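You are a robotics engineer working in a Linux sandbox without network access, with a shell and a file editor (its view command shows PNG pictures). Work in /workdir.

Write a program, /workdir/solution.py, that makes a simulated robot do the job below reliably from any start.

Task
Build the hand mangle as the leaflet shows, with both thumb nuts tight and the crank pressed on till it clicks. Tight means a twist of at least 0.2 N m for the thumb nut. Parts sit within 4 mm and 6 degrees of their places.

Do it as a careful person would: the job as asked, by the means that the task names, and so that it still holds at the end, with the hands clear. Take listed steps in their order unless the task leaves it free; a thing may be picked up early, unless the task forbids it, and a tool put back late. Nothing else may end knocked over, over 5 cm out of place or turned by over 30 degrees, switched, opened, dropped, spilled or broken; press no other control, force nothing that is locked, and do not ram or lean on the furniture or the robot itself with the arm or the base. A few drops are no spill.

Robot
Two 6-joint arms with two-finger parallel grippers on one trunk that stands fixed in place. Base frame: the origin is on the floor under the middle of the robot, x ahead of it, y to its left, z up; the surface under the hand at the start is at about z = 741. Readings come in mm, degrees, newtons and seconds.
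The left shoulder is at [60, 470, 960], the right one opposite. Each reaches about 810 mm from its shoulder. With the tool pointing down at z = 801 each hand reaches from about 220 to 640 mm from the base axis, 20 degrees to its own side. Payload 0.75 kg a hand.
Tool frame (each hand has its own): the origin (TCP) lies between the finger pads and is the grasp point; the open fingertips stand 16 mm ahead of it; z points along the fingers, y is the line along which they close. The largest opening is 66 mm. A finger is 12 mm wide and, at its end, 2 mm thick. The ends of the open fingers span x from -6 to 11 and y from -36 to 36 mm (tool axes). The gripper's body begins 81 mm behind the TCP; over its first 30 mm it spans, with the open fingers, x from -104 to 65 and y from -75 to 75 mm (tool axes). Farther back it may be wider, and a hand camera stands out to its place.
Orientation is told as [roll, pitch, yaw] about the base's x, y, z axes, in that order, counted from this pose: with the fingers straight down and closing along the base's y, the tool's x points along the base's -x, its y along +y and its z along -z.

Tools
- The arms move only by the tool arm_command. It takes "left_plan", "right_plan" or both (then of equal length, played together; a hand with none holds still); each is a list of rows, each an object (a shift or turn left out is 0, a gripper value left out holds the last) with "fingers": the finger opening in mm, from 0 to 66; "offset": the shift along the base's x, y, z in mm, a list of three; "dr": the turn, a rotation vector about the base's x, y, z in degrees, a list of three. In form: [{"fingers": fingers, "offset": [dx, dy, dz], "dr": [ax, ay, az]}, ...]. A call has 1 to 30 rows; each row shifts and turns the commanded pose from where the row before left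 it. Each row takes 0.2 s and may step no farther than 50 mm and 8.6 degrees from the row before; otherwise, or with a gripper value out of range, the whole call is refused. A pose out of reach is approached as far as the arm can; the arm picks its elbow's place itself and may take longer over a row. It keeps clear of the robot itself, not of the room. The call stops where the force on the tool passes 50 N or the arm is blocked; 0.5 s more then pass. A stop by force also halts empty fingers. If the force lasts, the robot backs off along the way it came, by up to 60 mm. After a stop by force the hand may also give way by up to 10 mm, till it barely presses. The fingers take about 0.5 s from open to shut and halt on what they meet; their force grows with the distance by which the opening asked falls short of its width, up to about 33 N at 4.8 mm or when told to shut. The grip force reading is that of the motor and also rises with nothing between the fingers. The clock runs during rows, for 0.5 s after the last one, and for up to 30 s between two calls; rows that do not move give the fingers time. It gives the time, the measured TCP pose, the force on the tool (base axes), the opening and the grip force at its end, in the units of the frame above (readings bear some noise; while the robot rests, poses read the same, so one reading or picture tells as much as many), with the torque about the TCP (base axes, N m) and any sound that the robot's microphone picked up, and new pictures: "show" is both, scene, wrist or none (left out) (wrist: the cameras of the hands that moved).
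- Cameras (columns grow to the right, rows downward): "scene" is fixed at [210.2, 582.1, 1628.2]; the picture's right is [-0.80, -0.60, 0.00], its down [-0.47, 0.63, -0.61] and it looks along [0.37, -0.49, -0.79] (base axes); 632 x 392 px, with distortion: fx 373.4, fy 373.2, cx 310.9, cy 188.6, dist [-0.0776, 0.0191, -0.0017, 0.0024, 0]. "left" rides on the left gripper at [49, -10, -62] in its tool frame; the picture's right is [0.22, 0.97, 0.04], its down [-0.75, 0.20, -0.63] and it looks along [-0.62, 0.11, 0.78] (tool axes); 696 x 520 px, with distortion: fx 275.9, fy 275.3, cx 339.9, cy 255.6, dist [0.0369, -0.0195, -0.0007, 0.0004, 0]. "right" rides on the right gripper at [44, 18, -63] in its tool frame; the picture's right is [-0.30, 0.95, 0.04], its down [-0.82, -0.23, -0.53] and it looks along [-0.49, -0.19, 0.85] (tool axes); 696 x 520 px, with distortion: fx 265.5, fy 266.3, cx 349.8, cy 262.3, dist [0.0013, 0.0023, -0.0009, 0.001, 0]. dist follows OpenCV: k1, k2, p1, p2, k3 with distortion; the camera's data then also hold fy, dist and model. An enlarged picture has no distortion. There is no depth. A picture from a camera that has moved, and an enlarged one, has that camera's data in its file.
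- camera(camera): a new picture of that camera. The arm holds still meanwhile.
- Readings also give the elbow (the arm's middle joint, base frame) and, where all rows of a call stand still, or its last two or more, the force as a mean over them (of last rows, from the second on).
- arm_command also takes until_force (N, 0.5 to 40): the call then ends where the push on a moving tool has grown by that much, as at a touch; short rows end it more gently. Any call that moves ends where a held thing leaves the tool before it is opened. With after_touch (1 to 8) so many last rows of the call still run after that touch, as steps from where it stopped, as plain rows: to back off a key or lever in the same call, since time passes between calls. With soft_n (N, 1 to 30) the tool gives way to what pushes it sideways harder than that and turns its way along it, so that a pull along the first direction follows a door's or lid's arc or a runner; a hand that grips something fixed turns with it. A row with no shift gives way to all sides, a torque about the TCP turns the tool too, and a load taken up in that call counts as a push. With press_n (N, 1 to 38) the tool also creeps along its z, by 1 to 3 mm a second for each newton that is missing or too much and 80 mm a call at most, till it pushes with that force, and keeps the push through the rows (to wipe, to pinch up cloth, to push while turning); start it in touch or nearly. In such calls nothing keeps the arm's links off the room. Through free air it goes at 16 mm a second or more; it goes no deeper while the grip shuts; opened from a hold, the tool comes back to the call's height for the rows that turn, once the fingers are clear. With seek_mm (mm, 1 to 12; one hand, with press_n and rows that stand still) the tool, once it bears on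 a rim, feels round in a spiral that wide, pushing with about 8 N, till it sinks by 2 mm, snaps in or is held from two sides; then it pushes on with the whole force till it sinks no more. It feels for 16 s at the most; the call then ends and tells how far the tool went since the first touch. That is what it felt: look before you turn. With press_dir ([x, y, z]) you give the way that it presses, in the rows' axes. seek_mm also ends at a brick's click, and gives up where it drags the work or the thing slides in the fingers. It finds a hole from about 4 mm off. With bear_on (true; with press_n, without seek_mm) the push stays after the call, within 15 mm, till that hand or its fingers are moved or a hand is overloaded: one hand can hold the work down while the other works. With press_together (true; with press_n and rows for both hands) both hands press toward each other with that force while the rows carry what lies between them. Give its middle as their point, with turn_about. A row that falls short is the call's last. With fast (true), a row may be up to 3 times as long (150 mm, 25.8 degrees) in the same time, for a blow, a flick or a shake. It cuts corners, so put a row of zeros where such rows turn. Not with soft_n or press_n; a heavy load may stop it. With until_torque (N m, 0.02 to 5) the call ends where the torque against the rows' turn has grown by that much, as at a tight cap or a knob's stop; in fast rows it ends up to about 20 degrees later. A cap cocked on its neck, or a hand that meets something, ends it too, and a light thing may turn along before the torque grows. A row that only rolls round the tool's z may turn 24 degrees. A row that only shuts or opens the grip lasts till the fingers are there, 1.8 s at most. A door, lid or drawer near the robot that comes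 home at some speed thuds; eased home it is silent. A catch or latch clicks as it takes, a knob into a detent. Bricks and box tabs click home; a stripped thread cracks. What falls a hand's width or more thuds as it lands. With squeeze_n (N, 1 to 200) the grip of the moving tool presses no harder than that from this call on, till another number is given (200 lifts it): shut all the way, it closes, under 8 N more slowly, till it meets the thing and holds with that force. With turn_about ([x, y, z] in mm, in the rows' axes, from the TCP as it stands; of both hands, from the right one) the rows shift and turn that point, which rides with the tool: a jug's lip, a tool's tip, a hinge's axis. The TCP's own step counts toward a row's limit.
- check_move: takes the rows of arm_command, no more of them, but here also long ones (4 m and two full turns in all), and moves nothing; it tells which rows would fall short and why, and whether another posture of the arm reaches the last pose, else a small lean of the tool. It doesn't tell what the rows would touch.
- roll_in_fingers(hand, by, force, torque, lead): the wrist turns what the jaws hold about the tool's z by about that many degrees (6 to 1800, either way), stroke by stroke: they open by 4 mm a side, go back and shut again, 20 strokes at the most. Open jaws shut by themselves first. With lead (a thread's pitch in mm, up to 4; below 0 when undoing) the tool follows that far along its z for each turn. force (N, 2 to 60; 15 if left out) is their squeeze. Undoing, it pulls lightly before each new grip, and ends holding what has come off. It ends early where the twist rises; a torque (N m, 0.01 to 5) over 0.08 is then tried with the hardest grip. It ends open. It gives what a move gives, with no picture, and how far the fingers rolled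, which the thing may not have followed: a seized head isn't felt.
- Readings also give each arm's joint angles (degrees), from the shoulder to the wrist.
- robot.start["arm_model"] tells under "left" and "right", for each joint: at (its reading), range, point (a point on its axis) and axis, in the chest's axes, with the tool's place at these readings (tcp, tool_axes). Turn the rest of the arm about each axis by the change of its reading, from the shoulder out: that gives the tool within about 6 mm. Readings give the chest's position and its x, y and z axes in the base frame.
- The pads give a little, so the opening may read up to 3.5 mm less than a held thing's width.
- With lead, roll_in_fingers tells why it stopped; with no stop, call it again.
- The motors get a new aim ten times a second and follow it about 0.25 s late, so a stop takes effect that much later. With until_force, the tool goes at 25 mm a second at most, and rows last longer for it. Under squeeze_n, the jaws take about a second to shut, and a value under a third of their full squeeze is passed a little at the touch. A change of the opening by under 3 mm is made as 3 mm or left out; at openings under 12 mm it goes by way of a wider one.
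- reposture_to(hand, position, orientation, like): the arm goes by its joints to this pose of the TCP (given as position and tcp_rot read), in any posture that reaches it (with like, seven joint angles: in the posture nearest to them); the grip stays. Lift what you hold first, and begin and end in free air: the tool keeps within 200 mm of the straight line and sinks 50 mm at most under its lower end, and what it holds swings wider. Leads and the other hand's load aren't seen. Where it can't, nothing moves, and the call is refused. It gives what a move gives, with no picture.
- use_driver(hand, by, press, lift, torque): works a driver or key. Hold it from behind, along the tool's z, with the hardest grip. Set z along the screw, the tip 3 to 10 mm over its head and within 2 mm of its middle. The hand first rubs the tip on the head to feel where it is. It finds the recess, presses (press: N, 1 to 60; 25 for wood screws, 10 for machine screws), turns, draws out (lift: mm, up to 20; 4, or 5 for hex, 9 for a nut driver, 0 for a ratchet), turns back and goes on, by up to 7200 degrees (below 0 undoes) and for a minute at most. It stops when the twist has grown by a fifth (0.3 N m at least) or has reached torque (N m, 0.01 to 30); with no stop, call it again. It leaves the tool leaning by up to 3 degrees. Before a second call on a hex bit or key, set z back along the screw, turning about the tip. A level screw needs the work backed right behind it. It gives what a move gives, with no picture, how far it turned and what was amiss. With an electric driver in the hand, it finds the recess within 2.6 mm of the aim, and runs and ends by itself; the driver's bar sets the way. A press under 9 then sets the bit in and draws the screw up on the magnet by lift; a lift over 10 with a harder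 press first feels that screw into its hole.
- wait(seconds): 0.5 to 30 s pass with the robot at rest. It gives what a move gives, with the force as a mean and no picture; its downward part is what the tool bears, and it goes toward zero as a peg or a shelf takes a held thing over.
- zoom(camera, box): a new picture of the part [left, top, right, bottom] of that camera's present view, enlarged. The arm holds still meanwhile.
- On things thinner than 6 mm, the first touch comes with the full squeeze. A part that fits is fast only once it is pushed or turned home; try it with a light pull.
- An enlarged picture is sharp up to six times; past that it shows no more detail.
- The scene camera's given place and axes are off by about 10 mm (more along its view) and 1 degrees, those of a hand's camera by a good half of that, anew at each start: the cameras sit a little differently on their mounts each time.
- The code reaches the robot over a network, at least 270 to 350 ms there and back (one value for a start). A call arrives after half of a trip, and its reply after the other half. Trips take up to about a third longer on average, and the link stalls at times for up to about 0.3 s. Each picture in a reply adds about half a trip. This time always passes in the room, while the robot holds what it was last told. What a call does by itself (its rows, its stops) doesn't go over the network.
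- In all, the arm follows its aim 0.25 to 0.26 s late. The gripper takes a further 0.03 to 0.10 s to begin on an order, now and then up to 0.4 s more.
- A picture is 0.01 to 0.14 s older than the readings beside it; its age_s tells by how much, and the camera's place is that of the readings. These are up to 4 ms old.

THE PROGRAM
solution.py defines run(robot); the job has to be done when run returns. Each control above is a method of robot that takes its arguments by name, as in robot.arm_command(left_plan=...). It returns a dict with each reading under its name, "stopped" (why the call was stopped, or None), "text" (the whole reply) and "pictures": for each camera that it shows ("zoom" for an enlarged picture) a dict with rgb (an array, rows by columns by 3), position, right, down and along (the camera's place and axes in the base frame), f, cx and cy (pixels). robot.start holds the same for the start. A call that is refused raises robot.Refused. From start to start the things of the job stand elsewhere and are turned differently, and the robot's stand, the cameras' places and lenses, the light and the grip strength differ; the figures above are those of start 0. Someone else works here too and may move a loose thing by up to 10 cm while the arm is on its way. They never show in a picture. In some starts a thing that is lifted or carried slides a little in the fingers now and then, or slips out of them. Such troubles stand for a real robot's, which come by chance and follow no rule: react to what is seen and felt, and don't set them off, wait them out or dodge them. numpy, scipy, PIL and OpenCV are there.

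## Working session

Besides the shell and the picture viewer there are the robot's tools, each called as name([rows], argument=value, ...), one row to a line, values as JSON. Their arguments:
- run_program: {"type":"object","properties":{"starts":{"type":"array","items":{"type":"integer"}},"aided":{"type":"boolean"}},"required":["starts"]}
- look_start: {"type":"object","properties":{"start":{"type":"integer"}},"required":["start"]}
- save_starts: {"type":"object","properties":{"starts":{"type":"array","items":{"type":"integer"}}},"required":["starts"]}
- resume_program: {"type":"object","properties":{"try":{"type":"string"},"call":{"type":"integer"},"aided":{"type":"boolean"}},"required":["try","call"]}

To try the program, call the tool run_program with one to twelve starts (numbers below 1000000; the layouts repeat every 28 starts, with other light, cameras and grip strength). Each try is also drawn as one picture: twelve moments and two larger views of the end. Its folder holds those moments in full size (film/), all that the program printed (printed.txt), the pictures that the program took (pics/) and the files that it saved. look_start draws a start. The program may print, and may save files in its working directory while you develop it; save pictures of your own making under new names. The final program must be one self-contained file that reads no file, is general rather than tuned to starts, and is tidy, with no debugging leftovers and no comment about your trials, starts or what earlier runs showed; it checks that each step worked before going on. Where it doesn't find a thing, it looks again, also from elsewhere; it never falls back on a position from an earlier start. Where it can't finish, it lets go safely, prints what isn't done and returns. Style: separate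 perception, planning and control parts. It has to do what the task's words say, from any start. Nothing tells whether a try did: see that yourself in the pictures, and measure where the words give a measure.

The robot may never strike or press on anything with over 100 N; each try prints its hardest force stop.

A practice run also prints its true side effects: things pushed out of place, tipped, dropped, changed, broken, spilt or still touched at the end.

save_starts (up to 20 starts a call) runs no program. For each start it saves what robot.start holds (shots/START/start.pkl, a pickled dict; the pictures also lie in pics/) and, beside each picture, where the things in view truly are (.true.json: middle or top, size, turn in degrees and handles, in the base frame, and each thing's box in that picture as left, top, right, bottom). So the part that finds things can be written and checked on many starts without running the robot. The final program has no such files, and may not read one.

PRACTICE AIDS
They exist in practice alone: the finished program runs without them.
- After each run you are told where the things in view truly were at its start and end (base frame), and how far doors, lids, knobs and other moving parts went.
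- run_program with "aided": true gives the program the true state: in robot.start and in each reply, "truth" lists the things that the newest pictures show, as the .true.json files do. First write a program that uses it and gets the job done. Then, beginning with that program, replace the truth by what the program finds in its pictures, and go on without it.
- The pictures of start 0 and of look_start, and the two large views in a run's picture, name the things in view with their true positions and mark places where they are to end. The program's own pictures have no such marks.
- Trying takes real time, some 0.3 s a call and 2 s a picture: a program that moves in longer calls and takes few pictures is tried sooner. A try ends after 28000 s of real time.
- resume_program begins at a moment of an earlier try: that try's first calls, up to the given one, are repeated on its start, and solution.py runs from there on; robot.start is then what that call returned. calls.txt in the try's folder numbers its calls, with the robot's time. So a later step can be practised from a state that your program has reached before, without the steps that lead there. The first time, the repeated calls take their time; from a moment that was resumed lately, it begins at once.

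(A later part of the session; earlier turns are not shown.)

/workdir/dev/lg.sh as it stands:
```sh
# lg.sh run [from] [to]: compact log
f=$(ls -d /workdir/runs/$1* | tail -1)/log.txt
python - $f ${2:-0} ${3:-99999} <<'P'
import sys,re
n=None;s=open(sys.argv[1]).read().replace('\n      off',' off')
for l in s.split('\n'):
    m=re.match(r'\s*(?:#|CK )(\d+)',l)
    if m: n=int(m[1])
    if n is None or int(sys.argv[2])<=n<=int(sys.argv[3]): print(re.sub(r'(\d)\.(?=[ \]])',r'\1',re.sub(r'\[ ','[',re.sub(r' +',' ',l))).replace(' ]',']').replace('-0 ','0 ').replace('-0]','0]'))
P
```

resume_program(try="035_start2", call=875, aided=true)

```text
start 2: the program ran to its end; ended at 1722 s after 36 calls; force stops 0; side effects: mangle crank is still touched; picture: runs/039_start2/film.png
truly, at the start (base frame, mm): mangle base middle [539.0, -49.0, 789.0], turned -99.0 degrees; drip pan middle [596.0, 171.0, 757.0], turned 175.0 degrees; feed shelf middle [367.0, 31.0, 748.0], turned 154.0 degrees; top bar middle [512.0, 233.0, 754.0], turned 176.0 degrees; long axle roller middle [529.0, 393.0, 769.0], turned 85.0 degrees; short axle roller middle [521.0, 318.0, 769.0], turned 85.0 degrees; square post middle [552.0, -264.0, 844.0], turned 88.0 degrees; beech bearing middle [681.0, -395.0, 757.0], turned -162.0 degrees; red bearing middle [463.0, -319.0, 769.0], turned 58.0 degrees; black bearing middle [469.0, -234.0, 758.0], turned 104.0 degrees; pressure spring middle [360.0, -325.0, 761.0], turned 144.0 degrees; thick washer middle [366.0, -383.0, 757.0], turned -93.0 degrees; square post middle [548.0, -315.0, 844.0], turned 79.0 degrees; beech bearing middle [418.0, -577.0, 757.0], turned 28.0 degrees; red bearing middle [328.0, -127.0, 763.0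], turned 148.0 degrees; black bearing middle [398.0, -110.0, 752.0], turned -167.0 degrees
truly, at the end (base frame, mm): mangle base middle [463.0, -23.0, 789.0], turned -86.0 degrees; drip pan middle [468.0, -23.0, 763.0], turned 94.0 degrees; feed shelf middle [498.0, 495.0, 748.0], turned 179.0 degrees; top bar middle [497.0, -21.0, 921.0], turned 94.0 degrees; long axle roller middle [471.0, -35.0, 818.0], turned -176.0 degrees; short axle roller middle [469.0, -22.0, 863.0], turned 4.0 degrees; square post middle [490.0, 96.0, 851.0], turned -176.0 degrees; beech bearing middle [475.0, 96.0, 802.0], turned -87.0 degrees; red bearing middle [490.0, -138.0, 841.0], turned -86.0 degrees; black bearing middle [490.0, -138.0, 875.0], turned -86.0 degrees; pressure spring middle [504.0, -138.0, 900.0], turned -9.0 degrees; thick washer middle [489.0, 97.0, 930.0], turned 35.0 degrees; square post middle [504.0, -137.0, 851.0], turned 4.0 degrees; beech bearing middle [491.0, -138.0, 802.0], turned -86.0 degrees; red bearing middle [475.0, 96.0, 841.0], turned -87.0 degrees; black bearing middle [475.0, 96.0, 875.0], turned -87.0 degrees
Trouble('a pose is out of reach of the right arm') [('harness', 2781), ('script', 2792), ('hang', 2668), ('swing', 2539), ('push', 2198), ('line', 2183)] raise Trouble(f'a pose is out of reach of the {self.hand.name} arm')
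calls 911 time 1721.7 cpu 8 MB 135
```

```bash
cd /workdir/dev && bash lg.sh 039 | cut -c1-150
```

```text
CK 875 crank
 #876 L15 z1092 F3 
PICK crank right pinch (18, 0, -28) skew [0 0] lean 20/74 from [489 -583.1 751.9] to [480.8 -156.3 817] seat t1658
 #877 R1 z1088 F-1 w20.1 
 #878 R12 z831 F2 
 #879 crank 74/259 d2.7,0.4 
 #880 R3 z789 F2 off 0.1,-1.9,-5.1 r2.6
 #881 crank 73/310 
 #882 R4 z768 F4 off 1.8,0.4,2.7
 #883 R1 z768 F3 w6.3 
 #884 R5 z804 F-5 off 2.3,0.0,2.9
 #885 crank* 84/256 d1.3,3.8 
PUT crank right pinch (18, 0, -28) skew [0 0] lean 20/70 from [492.7 -584.2 787.7] to [480.9 -156.2 817] seat t1671
 #886 R26 z912 F3 
 #887 crank* 86/257 
 #888 R8 z852 F2 
 #889 base 72/214 d1.3,0.1 | crank* 79>80/254 d0.4,1.0 | post 16/36 | long 65/169 d0.8,0.4 | short 63/193 d1.1,0.6 | red 74/198 d2.6,4.3 | beech 81/92
 #890 R4 z855 F4 
 #891 base 86/132 | crank* 83/256 | long 93/59 | short 61/146 d1.8,0.1 | bar 74/79 d2.3,1.2 | red 80/168 | beech 84/35 | black 77/302 | spring 52/124 
 #892 R6 z852 F3 offR 2.4,-0.3,0.0
 #893 base 89/109 | crank* 78>79/254 | long 97/53 | short 62/176 | bar 75/117 d1.0,0.2 | red 78/151 | beech 71/26 | black 75/310 | spring 53/147 d0.7,
 miss 2.5 h 4.2 2.1,0.3,0.1
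 #894 R5 z853 F3 offR 0.6,1.3,0.5
 #895 base 88/114 | crank* 79/255 | post 56/36 d3.0,0.8 | long 97/54 | short 58/181 | bar 73/128 | red 77/152 | beech 70/26 | black 75/307 | washer 84
 miss 1.4 h 2.7 1.1,0.2,0.6
 #896 R2 z853 F4 off 0.7,-1.6,-0.1
 #897 R2 z853 F3 off 3.2,-8.4,-1.4 r1.1
 #898 R2 z853 F2 {'press_n': 11, 'seek_mm': 4, 'press_dir': [-0.06292381558342909, 0.9980030945465136, -0.00551513445044862]} {'stopped': 'stopped in 
 #899 crank* 79/255 | post 71/68 | long 89/50 d1.5,0.1 | short 60/220 d1.2,0.2 | bar 77/108 | red 84/127 | black 74/302 | washer 85/22 | spring 58/153
 arrived True h 6.3 [6.3 1.8 -1.7 -0.7 -0.7 -1.5]
 #900 R1 z853 F1 
 #901 R1 z853 F2 w13.5 
 #902 R6 z873 F-5 off -0.1,-1.8,2.0
 #903 base 72/222 d1.0,0.1 | crank 79/256 d1.4,3.1 | post 49/45 | long 70/152 | short 75/254 | bar 78/300 d1.4,0.3 | red 72/111 | beech 68/26 | black 
 seated [-3.5 -2.4 2.2 -179.5 -1.7 0.2]
CK 903 on
 #904 R1 z874 F-5 w33.3 
 #905 R30 z895 F-1 
 #906 R9 z902 F1 
 #907 base 50/206 d1.8,0.2 | crank 78>79/230 d1.3,1.7 
 #908 R4 z883 F-4 off -0.4,2.3,0.6
 #909 base 54/211 d1.2,0.2 | crank 81/282 | short 86/23 d0.9,0.2 | bar 68/86 | red 79/188 | black 73/180 | washer 64/34 | nut 59/30 d3.6,0.4 | spring 
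 #910 R5 z868 F-4 off 0.3,-0.1,-1.9
 #911 R1 z869 F0 w17.4 
CK 911 end
```

```bash
cd /workdir/src; wc -l *; cat g2_arm.py h1_skills.py
```

```text
   254 a_geom.py
   148 b1_robot.py
   287 b2_parts.py
   260 c_vision.py
   118 d_estimate.py
   136 e2_hand.py
   259 e3_scene.py
   108 e_detect.py
   148 f1_plan.py
   228 f2_plan.py
    78 f3_route.py
    86 g1_servo.py
   114 g2_arm.py
   238 h1_skills.py
    55 h2_fasten.py
   122 i_job.py
  2639 total
class Arm:
    """Moves one hand, and keeps the scene told of it."""

    ROWS = 30

    def __init__(self, robot, scene, hand):
        self.robot, self.scene, self.hand = robot, scene, hand
        self.reading = hand.joints.reading
        self.servo = Servo(hand.linkage, self.reading)
        self.home = leaning(280, np.sign(hand.linkage.shoulder[1]) * 500, 1100, 0, 0)
        self.reply = self.shot = None
        self.clicked = False

    def take_in(self, reply):
        hand = self.hand
        self.reply, self.reading = reply, hand.linkage.joints(tool_reading(reply, hand.name))
        hand.opening = reply[hand.name + '_gripper_width']
        hand.follow(self.reading)
        self.clicked |= any(sound in str(reply.get('heard')) for sound in ('snap', 'click'))
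        if reply['stopped']:
            self.servo.restart(self.reading)

    def send(self, rows, **until):
        """Plays rows; returns True if they were ended early, which is a trouble unless a condition for it is given."""
        for first in range(0, len(rows), self.ROWS):
            self.take_in(self.robot.arm_command(**{self.hand.name + '_plan': rows[first:first + self.ROWS]}, **until))
            if self.reply['stopped']:
                if until:
                    return True
                raise Lost(f"the {self.hand.name} arm was stopped: {self.reply['stopped']}")
        return False

    @property
    def aim(self):
        """The pose in which the tool would rest in free air."""
        return self.hand.tool_at(self.servo.aim)

    def line(self, tools, pace):
        """Postures that lead straight from pose to pose, by about pace mm each."""
        path = [self.aim]
        for tool in tools:
            start = path[-1]
            twist = twist_between(start, tool, start[:3, 3])
            count = int(max(norm(twist[:3]), 150 * norm(twist[3:])) / pace) + 1
            path += [blend(start, tool, (step + 1) / count) for step in range(count)]
        postures = self.hand.posture(np.array(path))
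        slack = Linkage.slack(postures)
        if slack.min() < min(slack[0] - 0.1, -0.1):
            raise Trouble(f'a pose is out of reach of the {self.hand.name} arm')
        return postures[1:]

    def follow(self, postures):
        """Goes through these postures; with a load too heavy for the shoulder to lift, the hand tilts a little instead."""
        linkage, q, postures = self.hand.linkage, self.servo.aim, np.array(postures)
        if linkage.burden(q, self.servo.mass) > 0.95:
            axes, _, tool = linkage.chain(q)
            tilt = np.linalg.solve(linkage.jacobian(q, tool[:3, 3]), np.r_[0, 0, 0, axes[1]])
            lowest = np.maximum.accumulate(np.maximum(postures[:, 1], q[1]))
            postures += np.outer(lowest - postures[:, 1], tilt / tilt[1])
        self.send(self.servo.rows(postures))

    def push(self, *tools, pace=7):
        """Aims at these poses in turn, though the hand may be in touch with something."""
        self.follow(self.line(tools, pace))

    def glide(self, *tools, pace=15):
        """Goes straight through free air."""
        self.push(*tools, pace=pace)
        self.servo.learn(self.reading)

    def run_up(self, tool, onward):
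        """Comes to a pose with each joint already moving as it will onward, so that its play is taken up."""
        *postures, last = self.line([shift(*-4 * onward) @ tool], 8)
        end = self.hand.posture(tool)
        back = last - 0.35 * DEG * np.sign(end - last)
        self.follow([*postures, back, *np.linspace(back, end, 4)])
        self.servo.learn(self.reading)

    def travel(self, tool, short_by=0):
        """Goes to a pose by a free route, or till it is within some distance of it."""
        route = plan_route(self.scene, self.hand, self.servo.aim, self.hand.posture(tool))
        far = np.flatnonzero(norm((self.hand.tool_at(route) - tool)[:, :3, 3], axis=1) >= short_by)
        if len(far):
            self.send(self.servo.rows(route[:far[-1] + 1]))
            self.servo.learn(self.reading)

    def park(self):
        if norm((self.hand.tool.pose - self.home)[:3, 3]) > 30:
            self.travel(self.home)

    def relax(self):
        """Stops pressing on whatever the hand touches."""
        self.send(self.servo.rows([self.reading]))

    def seek(self, direction, force):
        """Feels for a hole with the held part, and pushes it in."""
        self.send([{}, {}], press_n=force, seek_mm=4, press_dir=direction.tolist())
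        self.servo.restart(self.reading)

    def fingers(self, opening):
        if abs(opening - self.hand.opening) > 2:
            self.send([{'fingers': opening}])

    def snap(self):
        name = self.hand.name
        self.shot = Shot(self.hand, self.robot.camera(camera=name)['pictures'][name])
        self.reading = self.shot.reading
        self.hand.follow(self.reading)
        return self.shot

    def look(self, *wanted):
        """Takes a picture into the scene, and makes sure that these things are where they should be."""
        for thing in self.scene.observe(self.snap(), *wanted):
            raise Lost(f"the {self.hand.name} camera doesn't show the {thing.kind.name} in its place")
# =============================================================================
# Control: taking and putting parts
# =============================================================================

PRESS = 4.0


def reach_for(arm, thing, carry):
    """Brings the open fingers round a thing, looking at it on the way; returns False if it lies otherwise than planned for."""
    hand, planned = arm.hand, carry.tool(thing.pose)
    arm.fingers(carry.source.opening(carry.pinch))
    arm.travel(planned @ shift(z=-STANDOFF))
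    arm.scene.unsettle(thing, 0.15)
    for back in (30, 0):
        arm.look(thing)
        change = twist_between(planned, carry.tool(thing.pose), planned[:3, 3])
        if norm(change[:3]) > 8 or norm(change[3:]) > 6 * DEG:
            return False
        if back:
            arm.glide(carry.tool(thing.pose) @ shift(z=-back))
    tool = carry.tool(thing.pose)
    on_floor = Room(arm.scene).clearance(hand, tool[None], hand.bulk())[1][0] < 1.5
    arm.push(shift(z=-2.0 * on_floor) @ tool)
    if norm((hand.tool.pose - tool)[:3, 3]) > 5:
        arm.push(tool @ shift(z=-STANDOFF), pace=15)
        raise Trouble(f'the fingers are held up on their way round the {thing.kind.name}')
    return True


def grip(arm, thing, carry):
    """Shuts the fingers, and makes sure that they stop at the thing's width."""
    arm.fingers(0)
    if not -5 < arm.hand.opening - carry.pinch.width < 2:
        width = arm.hand.opening
        let_go(arm, carry.source.opening(carry.pinch))
        arm.scene.unsettle(thing, 0.5)
        raise Trouble(f'the fingers close to {width:.0f} mm on the {thing.kind.name}')


def let_go(arm, opening):
    arm.fingers(opening)
    arm.servo.carry(0)
    arm.glide(arm.aim @ shift(z=-20), arm.aim @ shift(z=-STANDOFF + 15), pace=12)


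def pick(arm, thing, carry):
    """Takes a part up; a roller that lies too far out for the shoulder is first drawn nearer."""
    if not reach_for(arm, thing, carry):
        return
    grip(arm, thing, carry)
    arm.scene.grasp(arm.hand, thing, carry.grip, carry.pinch)
    overload = arm.hand.linkage.burden(arm.reading, thing.kind.mass) - 0.92
    if overload > 0.015:
        axle, tool = thing.pose[:3, :3] @ thing.kind.axle * (1, 1, 0), arm.hand.tool.pose
        inward = axle * np.sign(axle @ (arm.hand.linkage.shoulder - tool[:3, 3]))
        arm.push(shift(z=6) @ tool, shift(*6 * Z + 600 * overload * inward) @ tool)
    arm.servo.carry(thing.kind.mass)
    way = carry.source.way
    arm.glide(shift(*way + HEADROOM * unit(way)) @ arm.hand.tool.pose, pace=9)
    arm.look(thing)


class Track:
    """The line along which a held part goes to its goal, as the newest estimate has it."""

    def __init__(self, scene, thing, carry):
        self.thing, self.seat = thing, carry.stop.seat
        self.anchor = scene.the(BASE) if self.seat else scene.top
        self.goal = inverse(self.anchor.pose) @ carry.goal
        self.length = norm(carry.stop.way)
        self.up = unit(carry.stop.way @ self.anchor.pose[:3, :3])
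        entry = thing.kind.shape.placed(shift(*carry.stop.way) @ carry.goal)
        self.mates, self.guides, self.aside = np.zeros((0, 3)), [], np.zeros(3)
        for other in scene.things:
            if self.seat and other.kind is (self.seat.guide or BASE) and not other.loose:
                near = np.min([solid.distance(other.skin) for solid in entry], 0) < 12
                self.mates = np.r_[self.mates, other.skin[near]]
                if other.seat and near.any():
                    self.guides.append((other, other.kind.shape.skin[near].mean(0)))

    def part(self, height):
        """The part's pose at a height over its goal; at the entry it follows the guides, which stand a little loose."""
        offsets = [apply(guide.local, point) - apply(guide.kind.alike(guide.seat.place, guide.local), point) for guide, point in self.guides]
        offset = self.aside + (np.mean(offsets, 0) * np.clip(height / self.length, 0, 1) if offsets else 0)
        return self.anchor.pose @ shift(*offset + (height - offset @ self.up) * self.up) @ self.goal

    def tool(self, height):
        return self.part(height) @ inverse(self.thing.local)

    @property
    def onward(self):
        return -self.anchor.pose[:3, :3] @ self.up

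    def height(self):
        return (apply(inverse(self.anchor.pose), self.thing.middle) - apply(self.goal, self.thing.kind.shape.middle)) @ self.up

    def arrived(self):
        if not self.seat:
            return self.height() < 3.5
        gaps = apply(self.part(0) - self.thing.pose, self.thing.kind.shape.vertices) @ self.onward
        return self.thing.fast if self.thing.kind is CRANK else max(self.height(), gaps.max() - 1.5) < self.seat.spare

    def offset(self):
        """The shift that would bring the part's middle onto the line."""
        return apply(self.part(self.height()), self.thing.kind.shape.middle) - self.thing.middle

    def miss(self):
        """How far the part is beside the line, at its farthest point."""
        return norm(apply(self.thing.pose - self.part(self.height()), self.thing.kind.shape.vertices), axis=1).max()


def bring_over(arm, track):
    """Brings a held part over its entry, with a look at the base and one at the entry on the way."""
    scene, thing, height = arm.scene, track.thing, track.length + HEADROOM
    wanted = (thing, scene.the(BASE)) if track.seat else (thing,)
    if track.seat:
        scene.sway()
        arm.travel(track.tool(height), short_by=120)
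        arm.look(*wanted)
        if thing.kind not in ROLLERS:
            arm.travel(plan_vantage(scene, arm.shot, track.tool(height), track.mates))
            arm.look(*wanted)
    arm.travel(track.tool(height))
    arm.look(*wanted)


def line_up(arm, track, height):
    """Brings a held part onto its line at some height."""
    for _ in range(3):
        arm.run_up(track.tool(height), track.onward)
        arm.look(track.thing)
        if track.miss() < 0.9 + track.thing.kind.shape.radius / 100:
            break


def descend(arm, track):
    """Lowers a held part in short steps till it is held up."""
    top = track.height()
    while True:
        before = track.height()
        aim = max(before - min(11 + 0.4 * (top - before), 30), -PRESS) if track.seat else -PRESS
        arm.push(track.tool(aim))
        if aim == -PRESS or before - track.height() < 0.55 * (before - aim):
            return


def lower(arm, track):
    """Lowers a held part into its seat; where it is held up, lifts it a little and tries beside the line."""
    u, v = across(track.up)
    height = track.length
    for track.aside in (0 * u, 0 * u, 1.8 * u, -1.8 * u, 1.8 * v, -1.8 * v):
        line_up(arm, track, height + 4)
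        descend(arm, track)
        arm.look(track.thing)
        if track.arrived():
            break
        height = min(track.height() + 3, track.length)


def bed_in(arm, track):
    """Lays a roller on its bearings, and slides it till it lies in their grooves with its collars between them."""
    descend(arm, track)
    arm.servo.carry(0)
    for overshoot in (0, 4, 8, 12):
        arm.push(shift(*overshoot * unit(track.offset())) @ track.tool(-PRESS), pace=3)
        arm.look(track.thing)
        if track.arrived():
            break


def press_on(arm, track):
    """Pushes the crank onto its axle, harder each time, till it clicks."""
    arm.clicked = False
    for force in (11, 14, 18, 23):
        line_up(arm, track, track.length + 4)
        descend(arm, track)
        if not arm.clicked:
            arm.seek(track.onward, force)
        arm.scene.unsettle(arm.scene.the(BASE), force / 50)
        arm.look(track.thing)
        if arm.clicked:
            track.thing.fast = True
            break


def put(arm, thing, carry):
    scene, seat = arm.scene, carry.stop.seat
    track = Track(scene, thing, carry)
    bring_over(arm, track)
    ({LONG_ROLLER: bed_in, SHORT_ROLLER: bed_in, CRANK: press_on}.get(thing.kind, lower) if seat else descend)(arm, track)
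    if not track.arrived():
        arm.push(track.tool(track.length + HEADROOM), pace=10)
        raise (Trouble if seat else Lost)(f"the {thing.kind.name} doesn't go into its place")
    arm.relax()
    drops = seat and thing.kind not in (NUT, CRANK)
    rest = thing.kind.alike(track.anchor.pose @ seat.place, thing.pose) if drops else thing.pose if seat else track.part(0)
    scene.release(arm.hand, rest, seat)
    let_go(arm, carry.stop.opening(carry.pinch))
    arm.look(thing)


def slide_base(arms, scene, goal):
    """Slides the base over the table with both hands."""
    base = scene.the(BASE)
    carries = plan_base_grips(scene, goal)
    if not all(reach_for(arm, base, carry) for arm, carry in zip(arms, carries)):
        raise Trouble('the base has been moved')
    for arm, carry in zip(arms, carries):
        grip(arm, base, carry)
    holds = [inverse(base.pose) @ arm.hand.tool.pose for arm in arms]
    aim = base.pose
    for _ in range(5):
        lag = twist_between(base.pose, goal, base.pose[:3, 3])
        if norm(lag[:3]) < 5 and abs(lag[5]) < 3 * DEG:
            break
        aim = moved(aim, lag, aim[:3, 3])
        if norm((aim - goal)[:3, 3]) > 50:
            break
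        push_together(arms, [aim @ hold for hold in holds])
        left, right = (arm.hand.tool.pose[:3, 3] for arm in arms)
        was_left, was_right = ((base.pose @ hold)[:3, 3] for hold in holds)
        change = np.r_[(left + right - was_left - was_right)[:2] / 2, 0, 0, 0, np.cross(unit(was_right - was_left), unit(right - left))[2]]
        base.local = inverse(scene.top.pose) @ moved(base.pose, change, (was_left + was_right) / 2)
    scene.unsettle(base, 0.5)
    push_together(arms, [arm.hand.tool.pose for arm in arms])
    for arm, carry in zip(arms, carries):
        let_go(arm, carry.stop.opening(carry.pinch))
        arm.look(base)


def push_together(arms, tools):
    """Moves both hands to their poses in one call."""
    count = min(int(max(norm((tool - arm.aim)[:3, 3]) for arm, tool in zip(arms, tools)) / 7) + 2, Arm.ROWS)
    plans = {arm.hand.name + '_plan': arm.servo.rows(arm.line([blend(arm.aim, tool, (step + 1) / count) for step in range(count)], 45))
             for arm, tool in zip(arms, tools)}
    reply = arms[0].robot.arm_command(**plans)
    for arm in arms:
        arm.take_in(reply)
```

```bash
cd /workdir/src; cat h2_fasten.py i_job.py; cat ../dev/x3.py ../dev/x2.py
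```

```text
# =============================================================================
# Control: fastening
# =============================================================================

TIGHT = 0.3


def bears_twist(arm):
    """Turns the held nut on by small steps, and tells whether it then stands against the wanted twist."""
    for _ in range(4):
        arm.send([{'dr': [0, 0, -3]}], until_torque=2 * TIGHT)
        if arm.hand.opening > 20 and arm.reply[arm.hand.name + '_torque'][2] >= TIGHT:
            return True
    return False


def screw_down(arm, nut, stroke):
    """Turns a nut stroke by stroke till it is tight."""
    scene, hand = arm.scene, arm.hand
    arm.fingers(WIDEST)
    scene.sway()
    arm.travel(shift(*nut.middle) @ stroke[0], short_by=50)
    arm.look(nut)
    arm.travel(shift(*nut.middle) @ stroke[0])
    for _ in range(500 // len(stroke)):
        scene.sway()
        scene.estimate.loosen({nut: 1}, nut.middle, freedom(nut.middle, (0, 0, 2)))
        arm.look(nut)
        arm.push(shift(*nut.middle) @ stroke[0])
        arm.fingers(0)
        if abs(hand.opening - NUT.pinches[0].width) < 3:
            rows = arm.servo.rows(hand.posture(shift(*nut.middle - 1.5 * Z) @ stroke[1:]))
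            nut.fast = arm.send(rows, until_torque=TIGHT) and bears_twist(arm)
        arm.fingers(45)
        if nut.fast:
            return
        back = hand.posture(shift(*nut.middle) @ stroke)
        arm.follow(back[norm(back - arm.reading, axis=1).argmin()::-1])
        arm.servo.learn(arm.reading)
    raise Trouble("a thumb nut doesn't get tight")


def swing(arm, crank, carry, angle):
    """Turns the fitted crank about its axle to this angle."""
    if not reach_for(arm, crank, carry):
        return
    grip(arm, crank, carry)
    hold = inverse(crank.pose) @ arm.hand.tool.pose
    arm.push(*(crank.pose @ turn(X, step) @ hold for step in np.linspace(0, angle - swing_of(crank), 12)))
    arm.relax()
    before, after = (apply(T, (PAD_MIDDLE, 0, FINGERTIP - carry.pinch.depth))[1:] for T in (hold, inverse(crank.pose) @ arm.hand.tool.pose))
    crank.local = crank.local @ turn(X, np.arctan2(*before) - np.arctan2(*after))
    arm.scene.unsettle(crank, 0.5)
    let_go(arm, carry.stop.opening(carry.pinch))
    arm.look(crank)
# =============================================================================
# The job
# =============================================================================

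VIEWS = {'right': [(290, -490, 1070, -140, 5, 130), (450, -560, 1100, -180, 0, 90), (350, -100, 1070, -30, 35, 170),
                   (390, -140, 1060, -10, 30, -20), (440, 0, 1040, 100, 40, 150), (560, -170, 1100, 60, 30, 140),
                   (520, -230, 1040, 110, 50, -160), (400, -270, 1050, 60, 50, -170), (340, -340, 1080, -80, 10, -170)],
         'left': [(500, 480, 1060, 110, 5, -150), (500, 140, 1040, 30, 40, 140), (380, 120, 1030, 60, 25, 170),
                  (350, 0, 1030, -30, 40, 0), (390, 130, 1050, -100, 45, -120), (480, 190, 1080, -90, 50, 170),
                  (290, 430, 1100, -80, 50, -110)]}


class Job:
    def __init__(self, robot):
        self.scene = Scene(robot.start)
        self.arms = {hand: Arm(robot, self.scene, hand) for hand in self.scene.hands.values()}
        self.steps = leaflet_steps()

    def arm_for(self, hand):
        """This hand's arm, with the other one out of its way."""
        for arm in self.arms.values():
            if arm.hand is not hand:
                arm.park()
        return self.arms[hand]

    def tour(self, hand):
        """Pictures of the whole table from a hand's camera."""
        arm, pictures = self.arm_for(hand), []
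        arm.park()
        arm.fingers(WIDEST)
        for view in VIEWS[hand.name]:
            arm.travel(leaning(*view))
            pictures.append(arm.robot.camera(camera=hand.name)['pictures'][hand.name])
        arm.park()
        return pictures

    def survey(self):
        """Finds the base, the parts and the table; later on, finds again what has moved."""
        scene, first, shots = self.scene, not self.scene.things, []
        for hand in reversed(self.arms):
            if not hand.held:
                pictures = self.tour(hand)
                if first:
                    hand.align_camera(pictures)
                shots += [Shot(hand, data) for data in pictures]
        (scene.calibrate if first else scene.recheck)(shots)
        scene.take_stock(shots, STOCK)
        if first:
            scene.settle(shots)
            scene.find_table(shots)
        for hand, arm in self.arms.items():
            hand.follow(arm.reading)

    def carry(self, thing, plan):
        """Takes a part and puts it down again, as the first carry of a plan says."""
        for _ in range(5):
            carries, _ = plan()
            if not carries:
                break
            if thing.holder:
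                return put(self.arm_for(thing.holder), thing, carries[0])
            pick(self.arm_for(carries[0].hand), thing, carries[0])
        raise Trouble(f'no hand can bring the {thing.kind.name} to its place')

    def pairs(self):
        """The empty seats in their order, each with the part that is to go there, or None."""
        pairs = []
        for step in self.steps:
            seats = [seat for seat in step if not any(thing.seat is seat for thing in self.scene.things)]
            parts = [thing for thing in self.scene.things if thing.kind is step[0].kind and thing.loose]
            pairs += zip(seats, sorted(parts, key=lambda thing: (not thing.holder, -thing.middle[1])) + [None, None])
        return pairs

    def make_room(self):
        """Slides the base into good reach, after moving the parts that lie in its way or would be built in."""
        scene = self.scene
        base = scene.the(BASE)
        goal, blocking = plan_base_shift(scene)
        pairs = [pair for pair in self.pairs() if pair[1]]
        for number, (seat, thing) in enumerate(pairs):
            built = BASE.shape.placed(goal) + [solid for other, _ in pairs[:number] for solid in other.kind.shape.placed(goal @ other.place)]
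            room = Room(scene, base, *(other for _, other in pairs[:number + 1]), extra=built)
            if thing in blocking or min(Grips(scene, thing).costs(stop, room).min() + stop.toll for stop in origins(thing)[:2]) > 4:
                bare = Room(scene, *(other for other in scene.things if other.kind not in FIXTURES), extra=built)
                self.attempt(lambda: self.carry(thing, lambda: plan_carries(scene, thing, seat_stops(goal, seat), built + [base_lane(base.pose, goal)], bare)), 2)
        if not np.allclose(goal, base.pose, atol=5):
            self.attempt(lambda: slide_base(list(self.arms.values()), scene, goal), 2)

    def attempt(self, action, tries):
        for _ in range(tries):
            try:
                action()
                return True
            except Trouble as trouble:
                print(trouble)
                self.recover(trouble)
        return False

    def recover(self, trouble):
        if isinstance(trouble, Lost):
            self.survey()

    def fill(self, seat):
        for _ in range(6):
            thing = dict(self.pairs()).get(seat)
            if thing is None:
                raise Lost(f"the {seat.kind.name} isn't to be seen")
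            self.carry(thing, lambda: plan_carries(self.scene, thing, seat_stops(self.scene.the(BASE).pose, seat)))
            if thing.seat:
                return

    def tighten(self, nut):
        hand, stroke = plan_stroke(self.scene, nut)
        screw_down(self.arm_for(hand), nut, stroke)

    def hang(self, crank):
        for _ in range(5):
            if abs(swing_of(crank)) < 3.5 * DEG:
                return
            carry, angle = plan_swing(self.scene, crank)
            swing(self.arm_for(carry.hand), crank, carry, angle)
        raise Trouble("the crank doesn't hang down")
def script(job):
    S=job.scene
    job.fill(job.pairs()[0][0]);checkpoint(job,'on')
    job.hang(S.the(CRANK));log('HANG',swing_of(S.the(CRANK))/DEG)
    job.fill(job.pairs()[0][0])
STOP='thumb nut'
def script(job):
    Job.recover=lambda s,t:1/0
    if not job.scene.things:
        job.survey();checkpoint(job,'survey')
    if not hasattr(job,'roomed') and not any(t.seat for t in job.scene.things) and ROOM: job.make_room()
    job.roomed=1
    for seat,_ in job.pairs():
        if seat.kind.name==STOP: break
        job.fill(seat)
ROOM=0
```

```bash
cd /workdir/src; cat f2_plan.py
```

```text
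# =============================================================================
# Planning: carrying parts, by way of the table where one grip won't do
# =============================================================================

class FloorMap:
    """For each cell of the table, the height of the floor and how far it runs on level and free."""

    CELL = 3.0
    LOW, SIZE = np.array([150, -750]), (500, 230)

    def __init__(self, scene, bodies):
        self.height = np.zeros(self.SIZE, np.float32)
        for solid in (scene.the(kind).solids[0] for kind in FLOORS):
            self._paint(solid, solid.box[1][2])
        for solid in bodies:
            self._paint(solid, 0)
        self.free = sum(self.CELL * cv2.distanceTransform(np.uint8(self.height == height), cv2.DIST_L2, 5)
                        for height in np.unique(self.height)[1:])

    def _paint(self, solid, height):
        cells = np.rint((solid.vertices[:, :2] - self.LOW) / self.CELL).astype(np.int32)
        cv2.fillConvexPoly(self.height, cv2.convexHull(cells), float(height))

    def cells(self, points):
        cells = np.clip(np.rint((points[..., :2] - self.LOW) / self.CELL).astype(int), 0, np.array(self.SIZE[::-1]) - 1)
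        return cells[..., 1], cells[..., 0]


def footprint(points):
    """Points that cover the shadow of a set of points."""
    hull = points[ConvexHull(points[:, :2]).vertices] * (1, 1, 0)
    rim = np.concatenate([np.linspace(a, b, int(norm(b - a) / 12) + 1, endpoint=False) for a, b in zip(hull, np.roll(hull, 1, 0))])
    return np.concatenate([hull.mean(0) + share * (rim - hull.mean(0)) for share in (1, 0.6, 0.2)])


def free_stops(scene, thing, bodies):
    """Poses in which a part can be put down: for each turn of it, the roomiest one in each patch of the table."""
    kind = thing.kind
    chocks = [scene.the(LEFT_BOARD).solids[0]] if kind.shape.radius < 60 else []
    floor = FloorMap(scene, [*bodies, *chocks])
    patches = np.array(list(itertools.product(range(230, 680, 56), range(-616, 616, 56), [0])))
    places = patches[:, None] + np.array(list(itertools.product(range(0, 56, 14), range(0, 56, 14), [0])))
    stops = []
    for number, down in enumerate(kind.downs[1:] if kind is POST else kind.downs[:1 if thing.tilt < 0.7 else None]):
        for yaw in np.arange(0, kind.span(down) - 0.01, (15 if kind.shape.radius > 60 else 30) * DEG):
            rest = turn(Z, yaw) @ kind.rest(down)
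            free = floor.free[floor.cells(places[:, :, None] + footprint(apply(rest, kind.shape.vertices)))].min(2)
            for patch, gaps in zip(places, free):
                if gaps.max() >= 12:
                    place = patch[gaps.argmax()]
                    toll = 5 + 2 * shortfall(gaps.max(), 30, 12) + 3 * bool(number)
                    stops.append(Stop(shift(*place[:2], floor.height[floor.cells(place)]) @ rest, 12 * Z, toll))
    return stops


@dataclass
class Carry:
    """One pick and put: grip is the tool's pose on the part, goal the part's pose as it is left."""
    hand: Hand
    pinch: Pinch
    grip: np.ndarray
    source: Stop
    stop: Stop
    goal: np.ndarray

    def tool(self, T):
        """The tool's pose for taking the part where it has this pose."""
        return T @ inverse(self.source.pose) @ self.source.tools(self.grip[None])[0]


def origins(thing):
    """The ways to take a part from where it lies: squarely, with little play, or askew."""
    way = (30 if thing.kind is POST else 15) * Z
    skews = [skew for skew in itertools.product((0, -20, 20, -38, 38), (0, -12, 12, -22, 22)) if any(skew)]
    return [Stop(thing.pose, way), Stop(thing.pose, way, 2, play=7),
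            *(Stop(thing.pose, way, 5 + (yaw / 20) ** 2 + (tilt / 12) ** 2, None, 18 + 0.4 * abs(yaw), (yaw * DEG, tilt * DEG))
              for yaw, tilt in skews)]


def plan_carries(scene, thing, goals, future=(), goal_room=None, direct=False):
    """The cheapest carries that bring a part to one of the goals, and their cost.

    The search is a shortest path over stops; a stop's clearance is only worked out once a path leads through it.
    Given solids that will be there in future, the part is first put down clear of them.
    """
    grips, room, later = Grips(scene, thing), Room(scene, thing), Room(scene, thing, extra=future)
    starts = origins(thing)[:1 if thing.holder else None]
    stops, first, last = [*starts, *goals], len(starts), len(starts) + len(goals)
    exact = {0: grips.present()} if thing.holder else {}
    detour = bool(future) or bool(thing.holder and thing.holder.skew > 7 * DEG)
    costs = []

    def cheapest(most):
        table, tolls = np.array(costs), np.array([stop.toll for stop in stops])
        reached = np.where(np.arange(len(stops)) < first, tolls, np.inf)
        paths, best = [[] for _ in stops], (np.inf, [])
        for length in range(most):
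            sources = (reached[:, None] + table).argmin(0)
            totals = reached[sources] + table[sources, np.arange(table.shape[1])] + table
            reached = totals.min(1) + tolls
            paths = [paths[sources[way]] + [(sources[way], way, end)] for end, way in enumerate(totals.argmin(1))]
            end = first + reached[first:last].argmin()
            if length >= detour and reached[end] < best[0]:
                best = (reached[end], paths[end])
            reached[:last] = np.inf
        return best

    def search(most):
        costs.extend(exact[n].min(1) if n in exact else grips.costs(stops[n]).min(1) + 0.4 for n in range(len(costs), len(stops)))
        while True:
            cost, path = cheapest(most)
            unchecked = {n for source, _, end in path for n in (source, end)} - set(exact)
            if not unchecked:
                return cost, path
            for n in unchecked:
                exact[n] = grips.costs(stops[n], room if n < first else (goal_room or room) if n < last else later)
                costs[n] = exact[n].min(1)

    cost, path = search(1)
    if not direct and cost > np.min(costs[:first]) + np.min(costs[first:]) + 6:
        stops += free_stops(scene, thing, later.bodies)
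        if thing.kind is LONG_ROLLER and not thing.holder:
            stops.append(Stop(turn(Z, np.pi, thing.pose[:3, 3]) @ thing.pose, 15 * Z, 4))
        cost, path = search(4)
    carries = []
    for source, way, end in path:
        hand, family = divmod(way, len(grips.pinches))
        taken, left = (grips.poses[family, exact[n][way].argmin()] for n in (source, end))
        carries.append(Carry(grips.hands[hand], grips.pinches[family], taken, stops[source], stops[end], stops[end].pose @ left @ inverse(taken)))
    return carries, cost


def seat_stops(base, seat):
    return [Stop(base @ seat.place @ entry, base[:3, :3] @ (seat.way - entry[:3, 3]), norm(rotation_vector(entry)) / 2, seat, 5)
            for entry in seat.entries]


def plan_base_shift(scene):
    """Where to slide the base so that the arms reach its top well and can bear the rollers there, and the loose parts that lie in the way."""
    base = scene.the(BASE)
    loose = [thing for thing in scene.things if thing.loose]
    room = Room(scene, *(thing for thing in scene.things if thing.kind not in FIXTURES))
    floor, points = FloorMap(scene, room.bodies), footprint(BASE.shape.vertices)
    least = min(floor.free[floor.cells(apply(base.pose, points))].min(), 9)
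    into_table = inverse(scene.the(TABLE).pose)

    def strain(T):
        left, right = (apply(inverse(T), hand.linkage.shoulder) for hand in scene.hands.values())
        excess = [(norm(left - (-POST_X, POST_Y, 430)) - 595) / 20, (norm(right - (POST_X, POST_Y, 430)) - 595) / 25,
                  (norm(left[:2] - (0, AXLE_Y)) - 560) / 18, (120 - apply(into_table @ T, (0, -65, 0))[1]) / 25]
        return (np.maximum(excess, 0) ** 2).sum()

    options = []
    for x, y, yaw in itertools.product(range(-200, 41, 10), range(-80, 161, 10), np.arange(-24, 25, 4) * DEG):
        T = moved(base.pose, np.array([x, y, 0, 0, 0, yaw]), base.pose[:3, 3])
        if floor.free[floor.cells(apply(T, points))].min() >= least:
            options.append((strain(T) + 2 + np.hypot(x, y) / 100 + abs(yaw) * 3, T))
    best = (strain(base.pose), base.pose, [])
    for cost, T in sorted(options, key=lambda option: option[0]):
        if cost > best[0]:
            break
        way = np.concatenate([apply(blend(base.pose, T, share), points) for share in (0.25, 0.5, 0.75)])
        if floor.free[floor.cells(way)].min() >= least - FloorMap.CELL:
            lane = base_lane(base.pose, T)
            blocking = [thing for thing in loose if lane.distance(apply(thing.pose, thing.kind.shape.skin)).min() < 0]
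            best = min(best, (cost + 0.6 * len(blocking), T, blocking), key=lambda option: option[0])
    return best[1:]


def base_lane(*poses):
    """The space that the base needs to slide between these poses."""
    return Solid(np.concatenate([apply(T, corners((-156, -78, -20), (156, 72, 60))) for T in poses]))


def plan_base_grips(scene, goal):
    """For each hand, a carry that holds the base by the pedestal on its side."""
    base = scene.the(BASE)
    grips, room = Grips(scene, base), Room(scene, base)
    source, stop = Stop(base.pose, Z), Stop(goal, Z)
    sides = np.sign([pinch.point[0] for pinch in grips.pinches])
    carries = []
    for number, (hand, side) in enumerate(zip(grips.hands, (-1, 1))):
        costs = (grips.costs(source, room) + grips.costs(stop, Room(scene, base))).reshape(2, -1)[number]
        family = np.where(sides == side, costs, np.inf).argmin()
        if sides[family] != side or np.isinf(costs[family]):
            raise Trouble(f"the {hand.name} hand can't take hold of the base")
        carries.append(Carry(hand, grips.pinches[family], grips.poses[family, 0], source, stop, goal))
        room.bodies += [solid.placed(carries[-1].tool(base.pose)) for solid in hand.gripper.solids(WIDEST)]
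    return carries


def plan_stroke(scene, nut):
    """The hand that turns a nut best, and its tool's poses through a clockwise stroke, against the nut's middle."""
    room, best = Room(scene, nut), (0, None, None)
    for hand, lean in itertools.product(scene.hands.values(), range(-40, 41, 4)):
        grip = shift(z=3) @ leaning(0, 0, 0, 0, lean) @ shift(z=6 - FINGERTIP)
        grips = np.array([turn(Z, -angle * DEG) @ grip for angle in range(0, 600, 8)])
        tools = shift(*nut.middle) @ grips
        postures = hand.posture(tools)
        good = (Linkage.slack(postures) > 0.8) & (np.abs(np.gradient(postures, axis=0)).max(1) < 20 * DEG)
        if good.any():
            good[good] = room.clearance(hand, tools[good], hand.gripper.balls(45))[0] > 4
        for first, end in np.flatnonzero(np.diff(np.r_[0, good, 0])).reshape(-1, 2):
            spare = max(end - first - 28, 0) // 2
            stroke = grips[first + spare:end - spare]
            best = max(best, (len(stroke) / (15 + abs(lean)), hand, stroke), key=lambda option: option[0])
    if not best[0]:
        raise Trouble('no hand can turn the thumb nut')
    return best[1:]


def swing_of(crank):
    """The angle of the fitted crank against hanging down."""
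    return np.arctan2(-crank.local[1, 2], crank.local[2, 2])


def plan_swing(scene, crank):
    """A carry that turns the fitted crank as far toward hanging down as one grip allows, and the angle that is left."""
    grips, room = Grips(scene, crank), Room(scene, crank)
    angles = np.linspace(swing_of(crank), 0, int(abs(swing_of(crank)) / (15 * DEG)) + 2)
    stops = [Stop(crank.pose @ turn(X, angle - angles[0]), crank.pose[:3, 0], seat=crank.seat) for angle in angles]
    costs = np.cumsum([grips.costs(stop, room)[:, 0] for stop in stops], 0)
    last = np.isfinite(costs.min(1)).sum() - 1
    if last < 1:
        raise Trouble('no hand can turn the crank')
    own = np.nan_to_num(grips.own.ravel(), posinf=0)
    hand, family = divmod((costs[last] / (last + 1) - own).argmin(), len(grips.pinches))
    return Carry(grips.hands[hand], grips.pinches[family], grips.poses[family, 0], stops[0], stops[last], stops[last].pose), angles[last]
```

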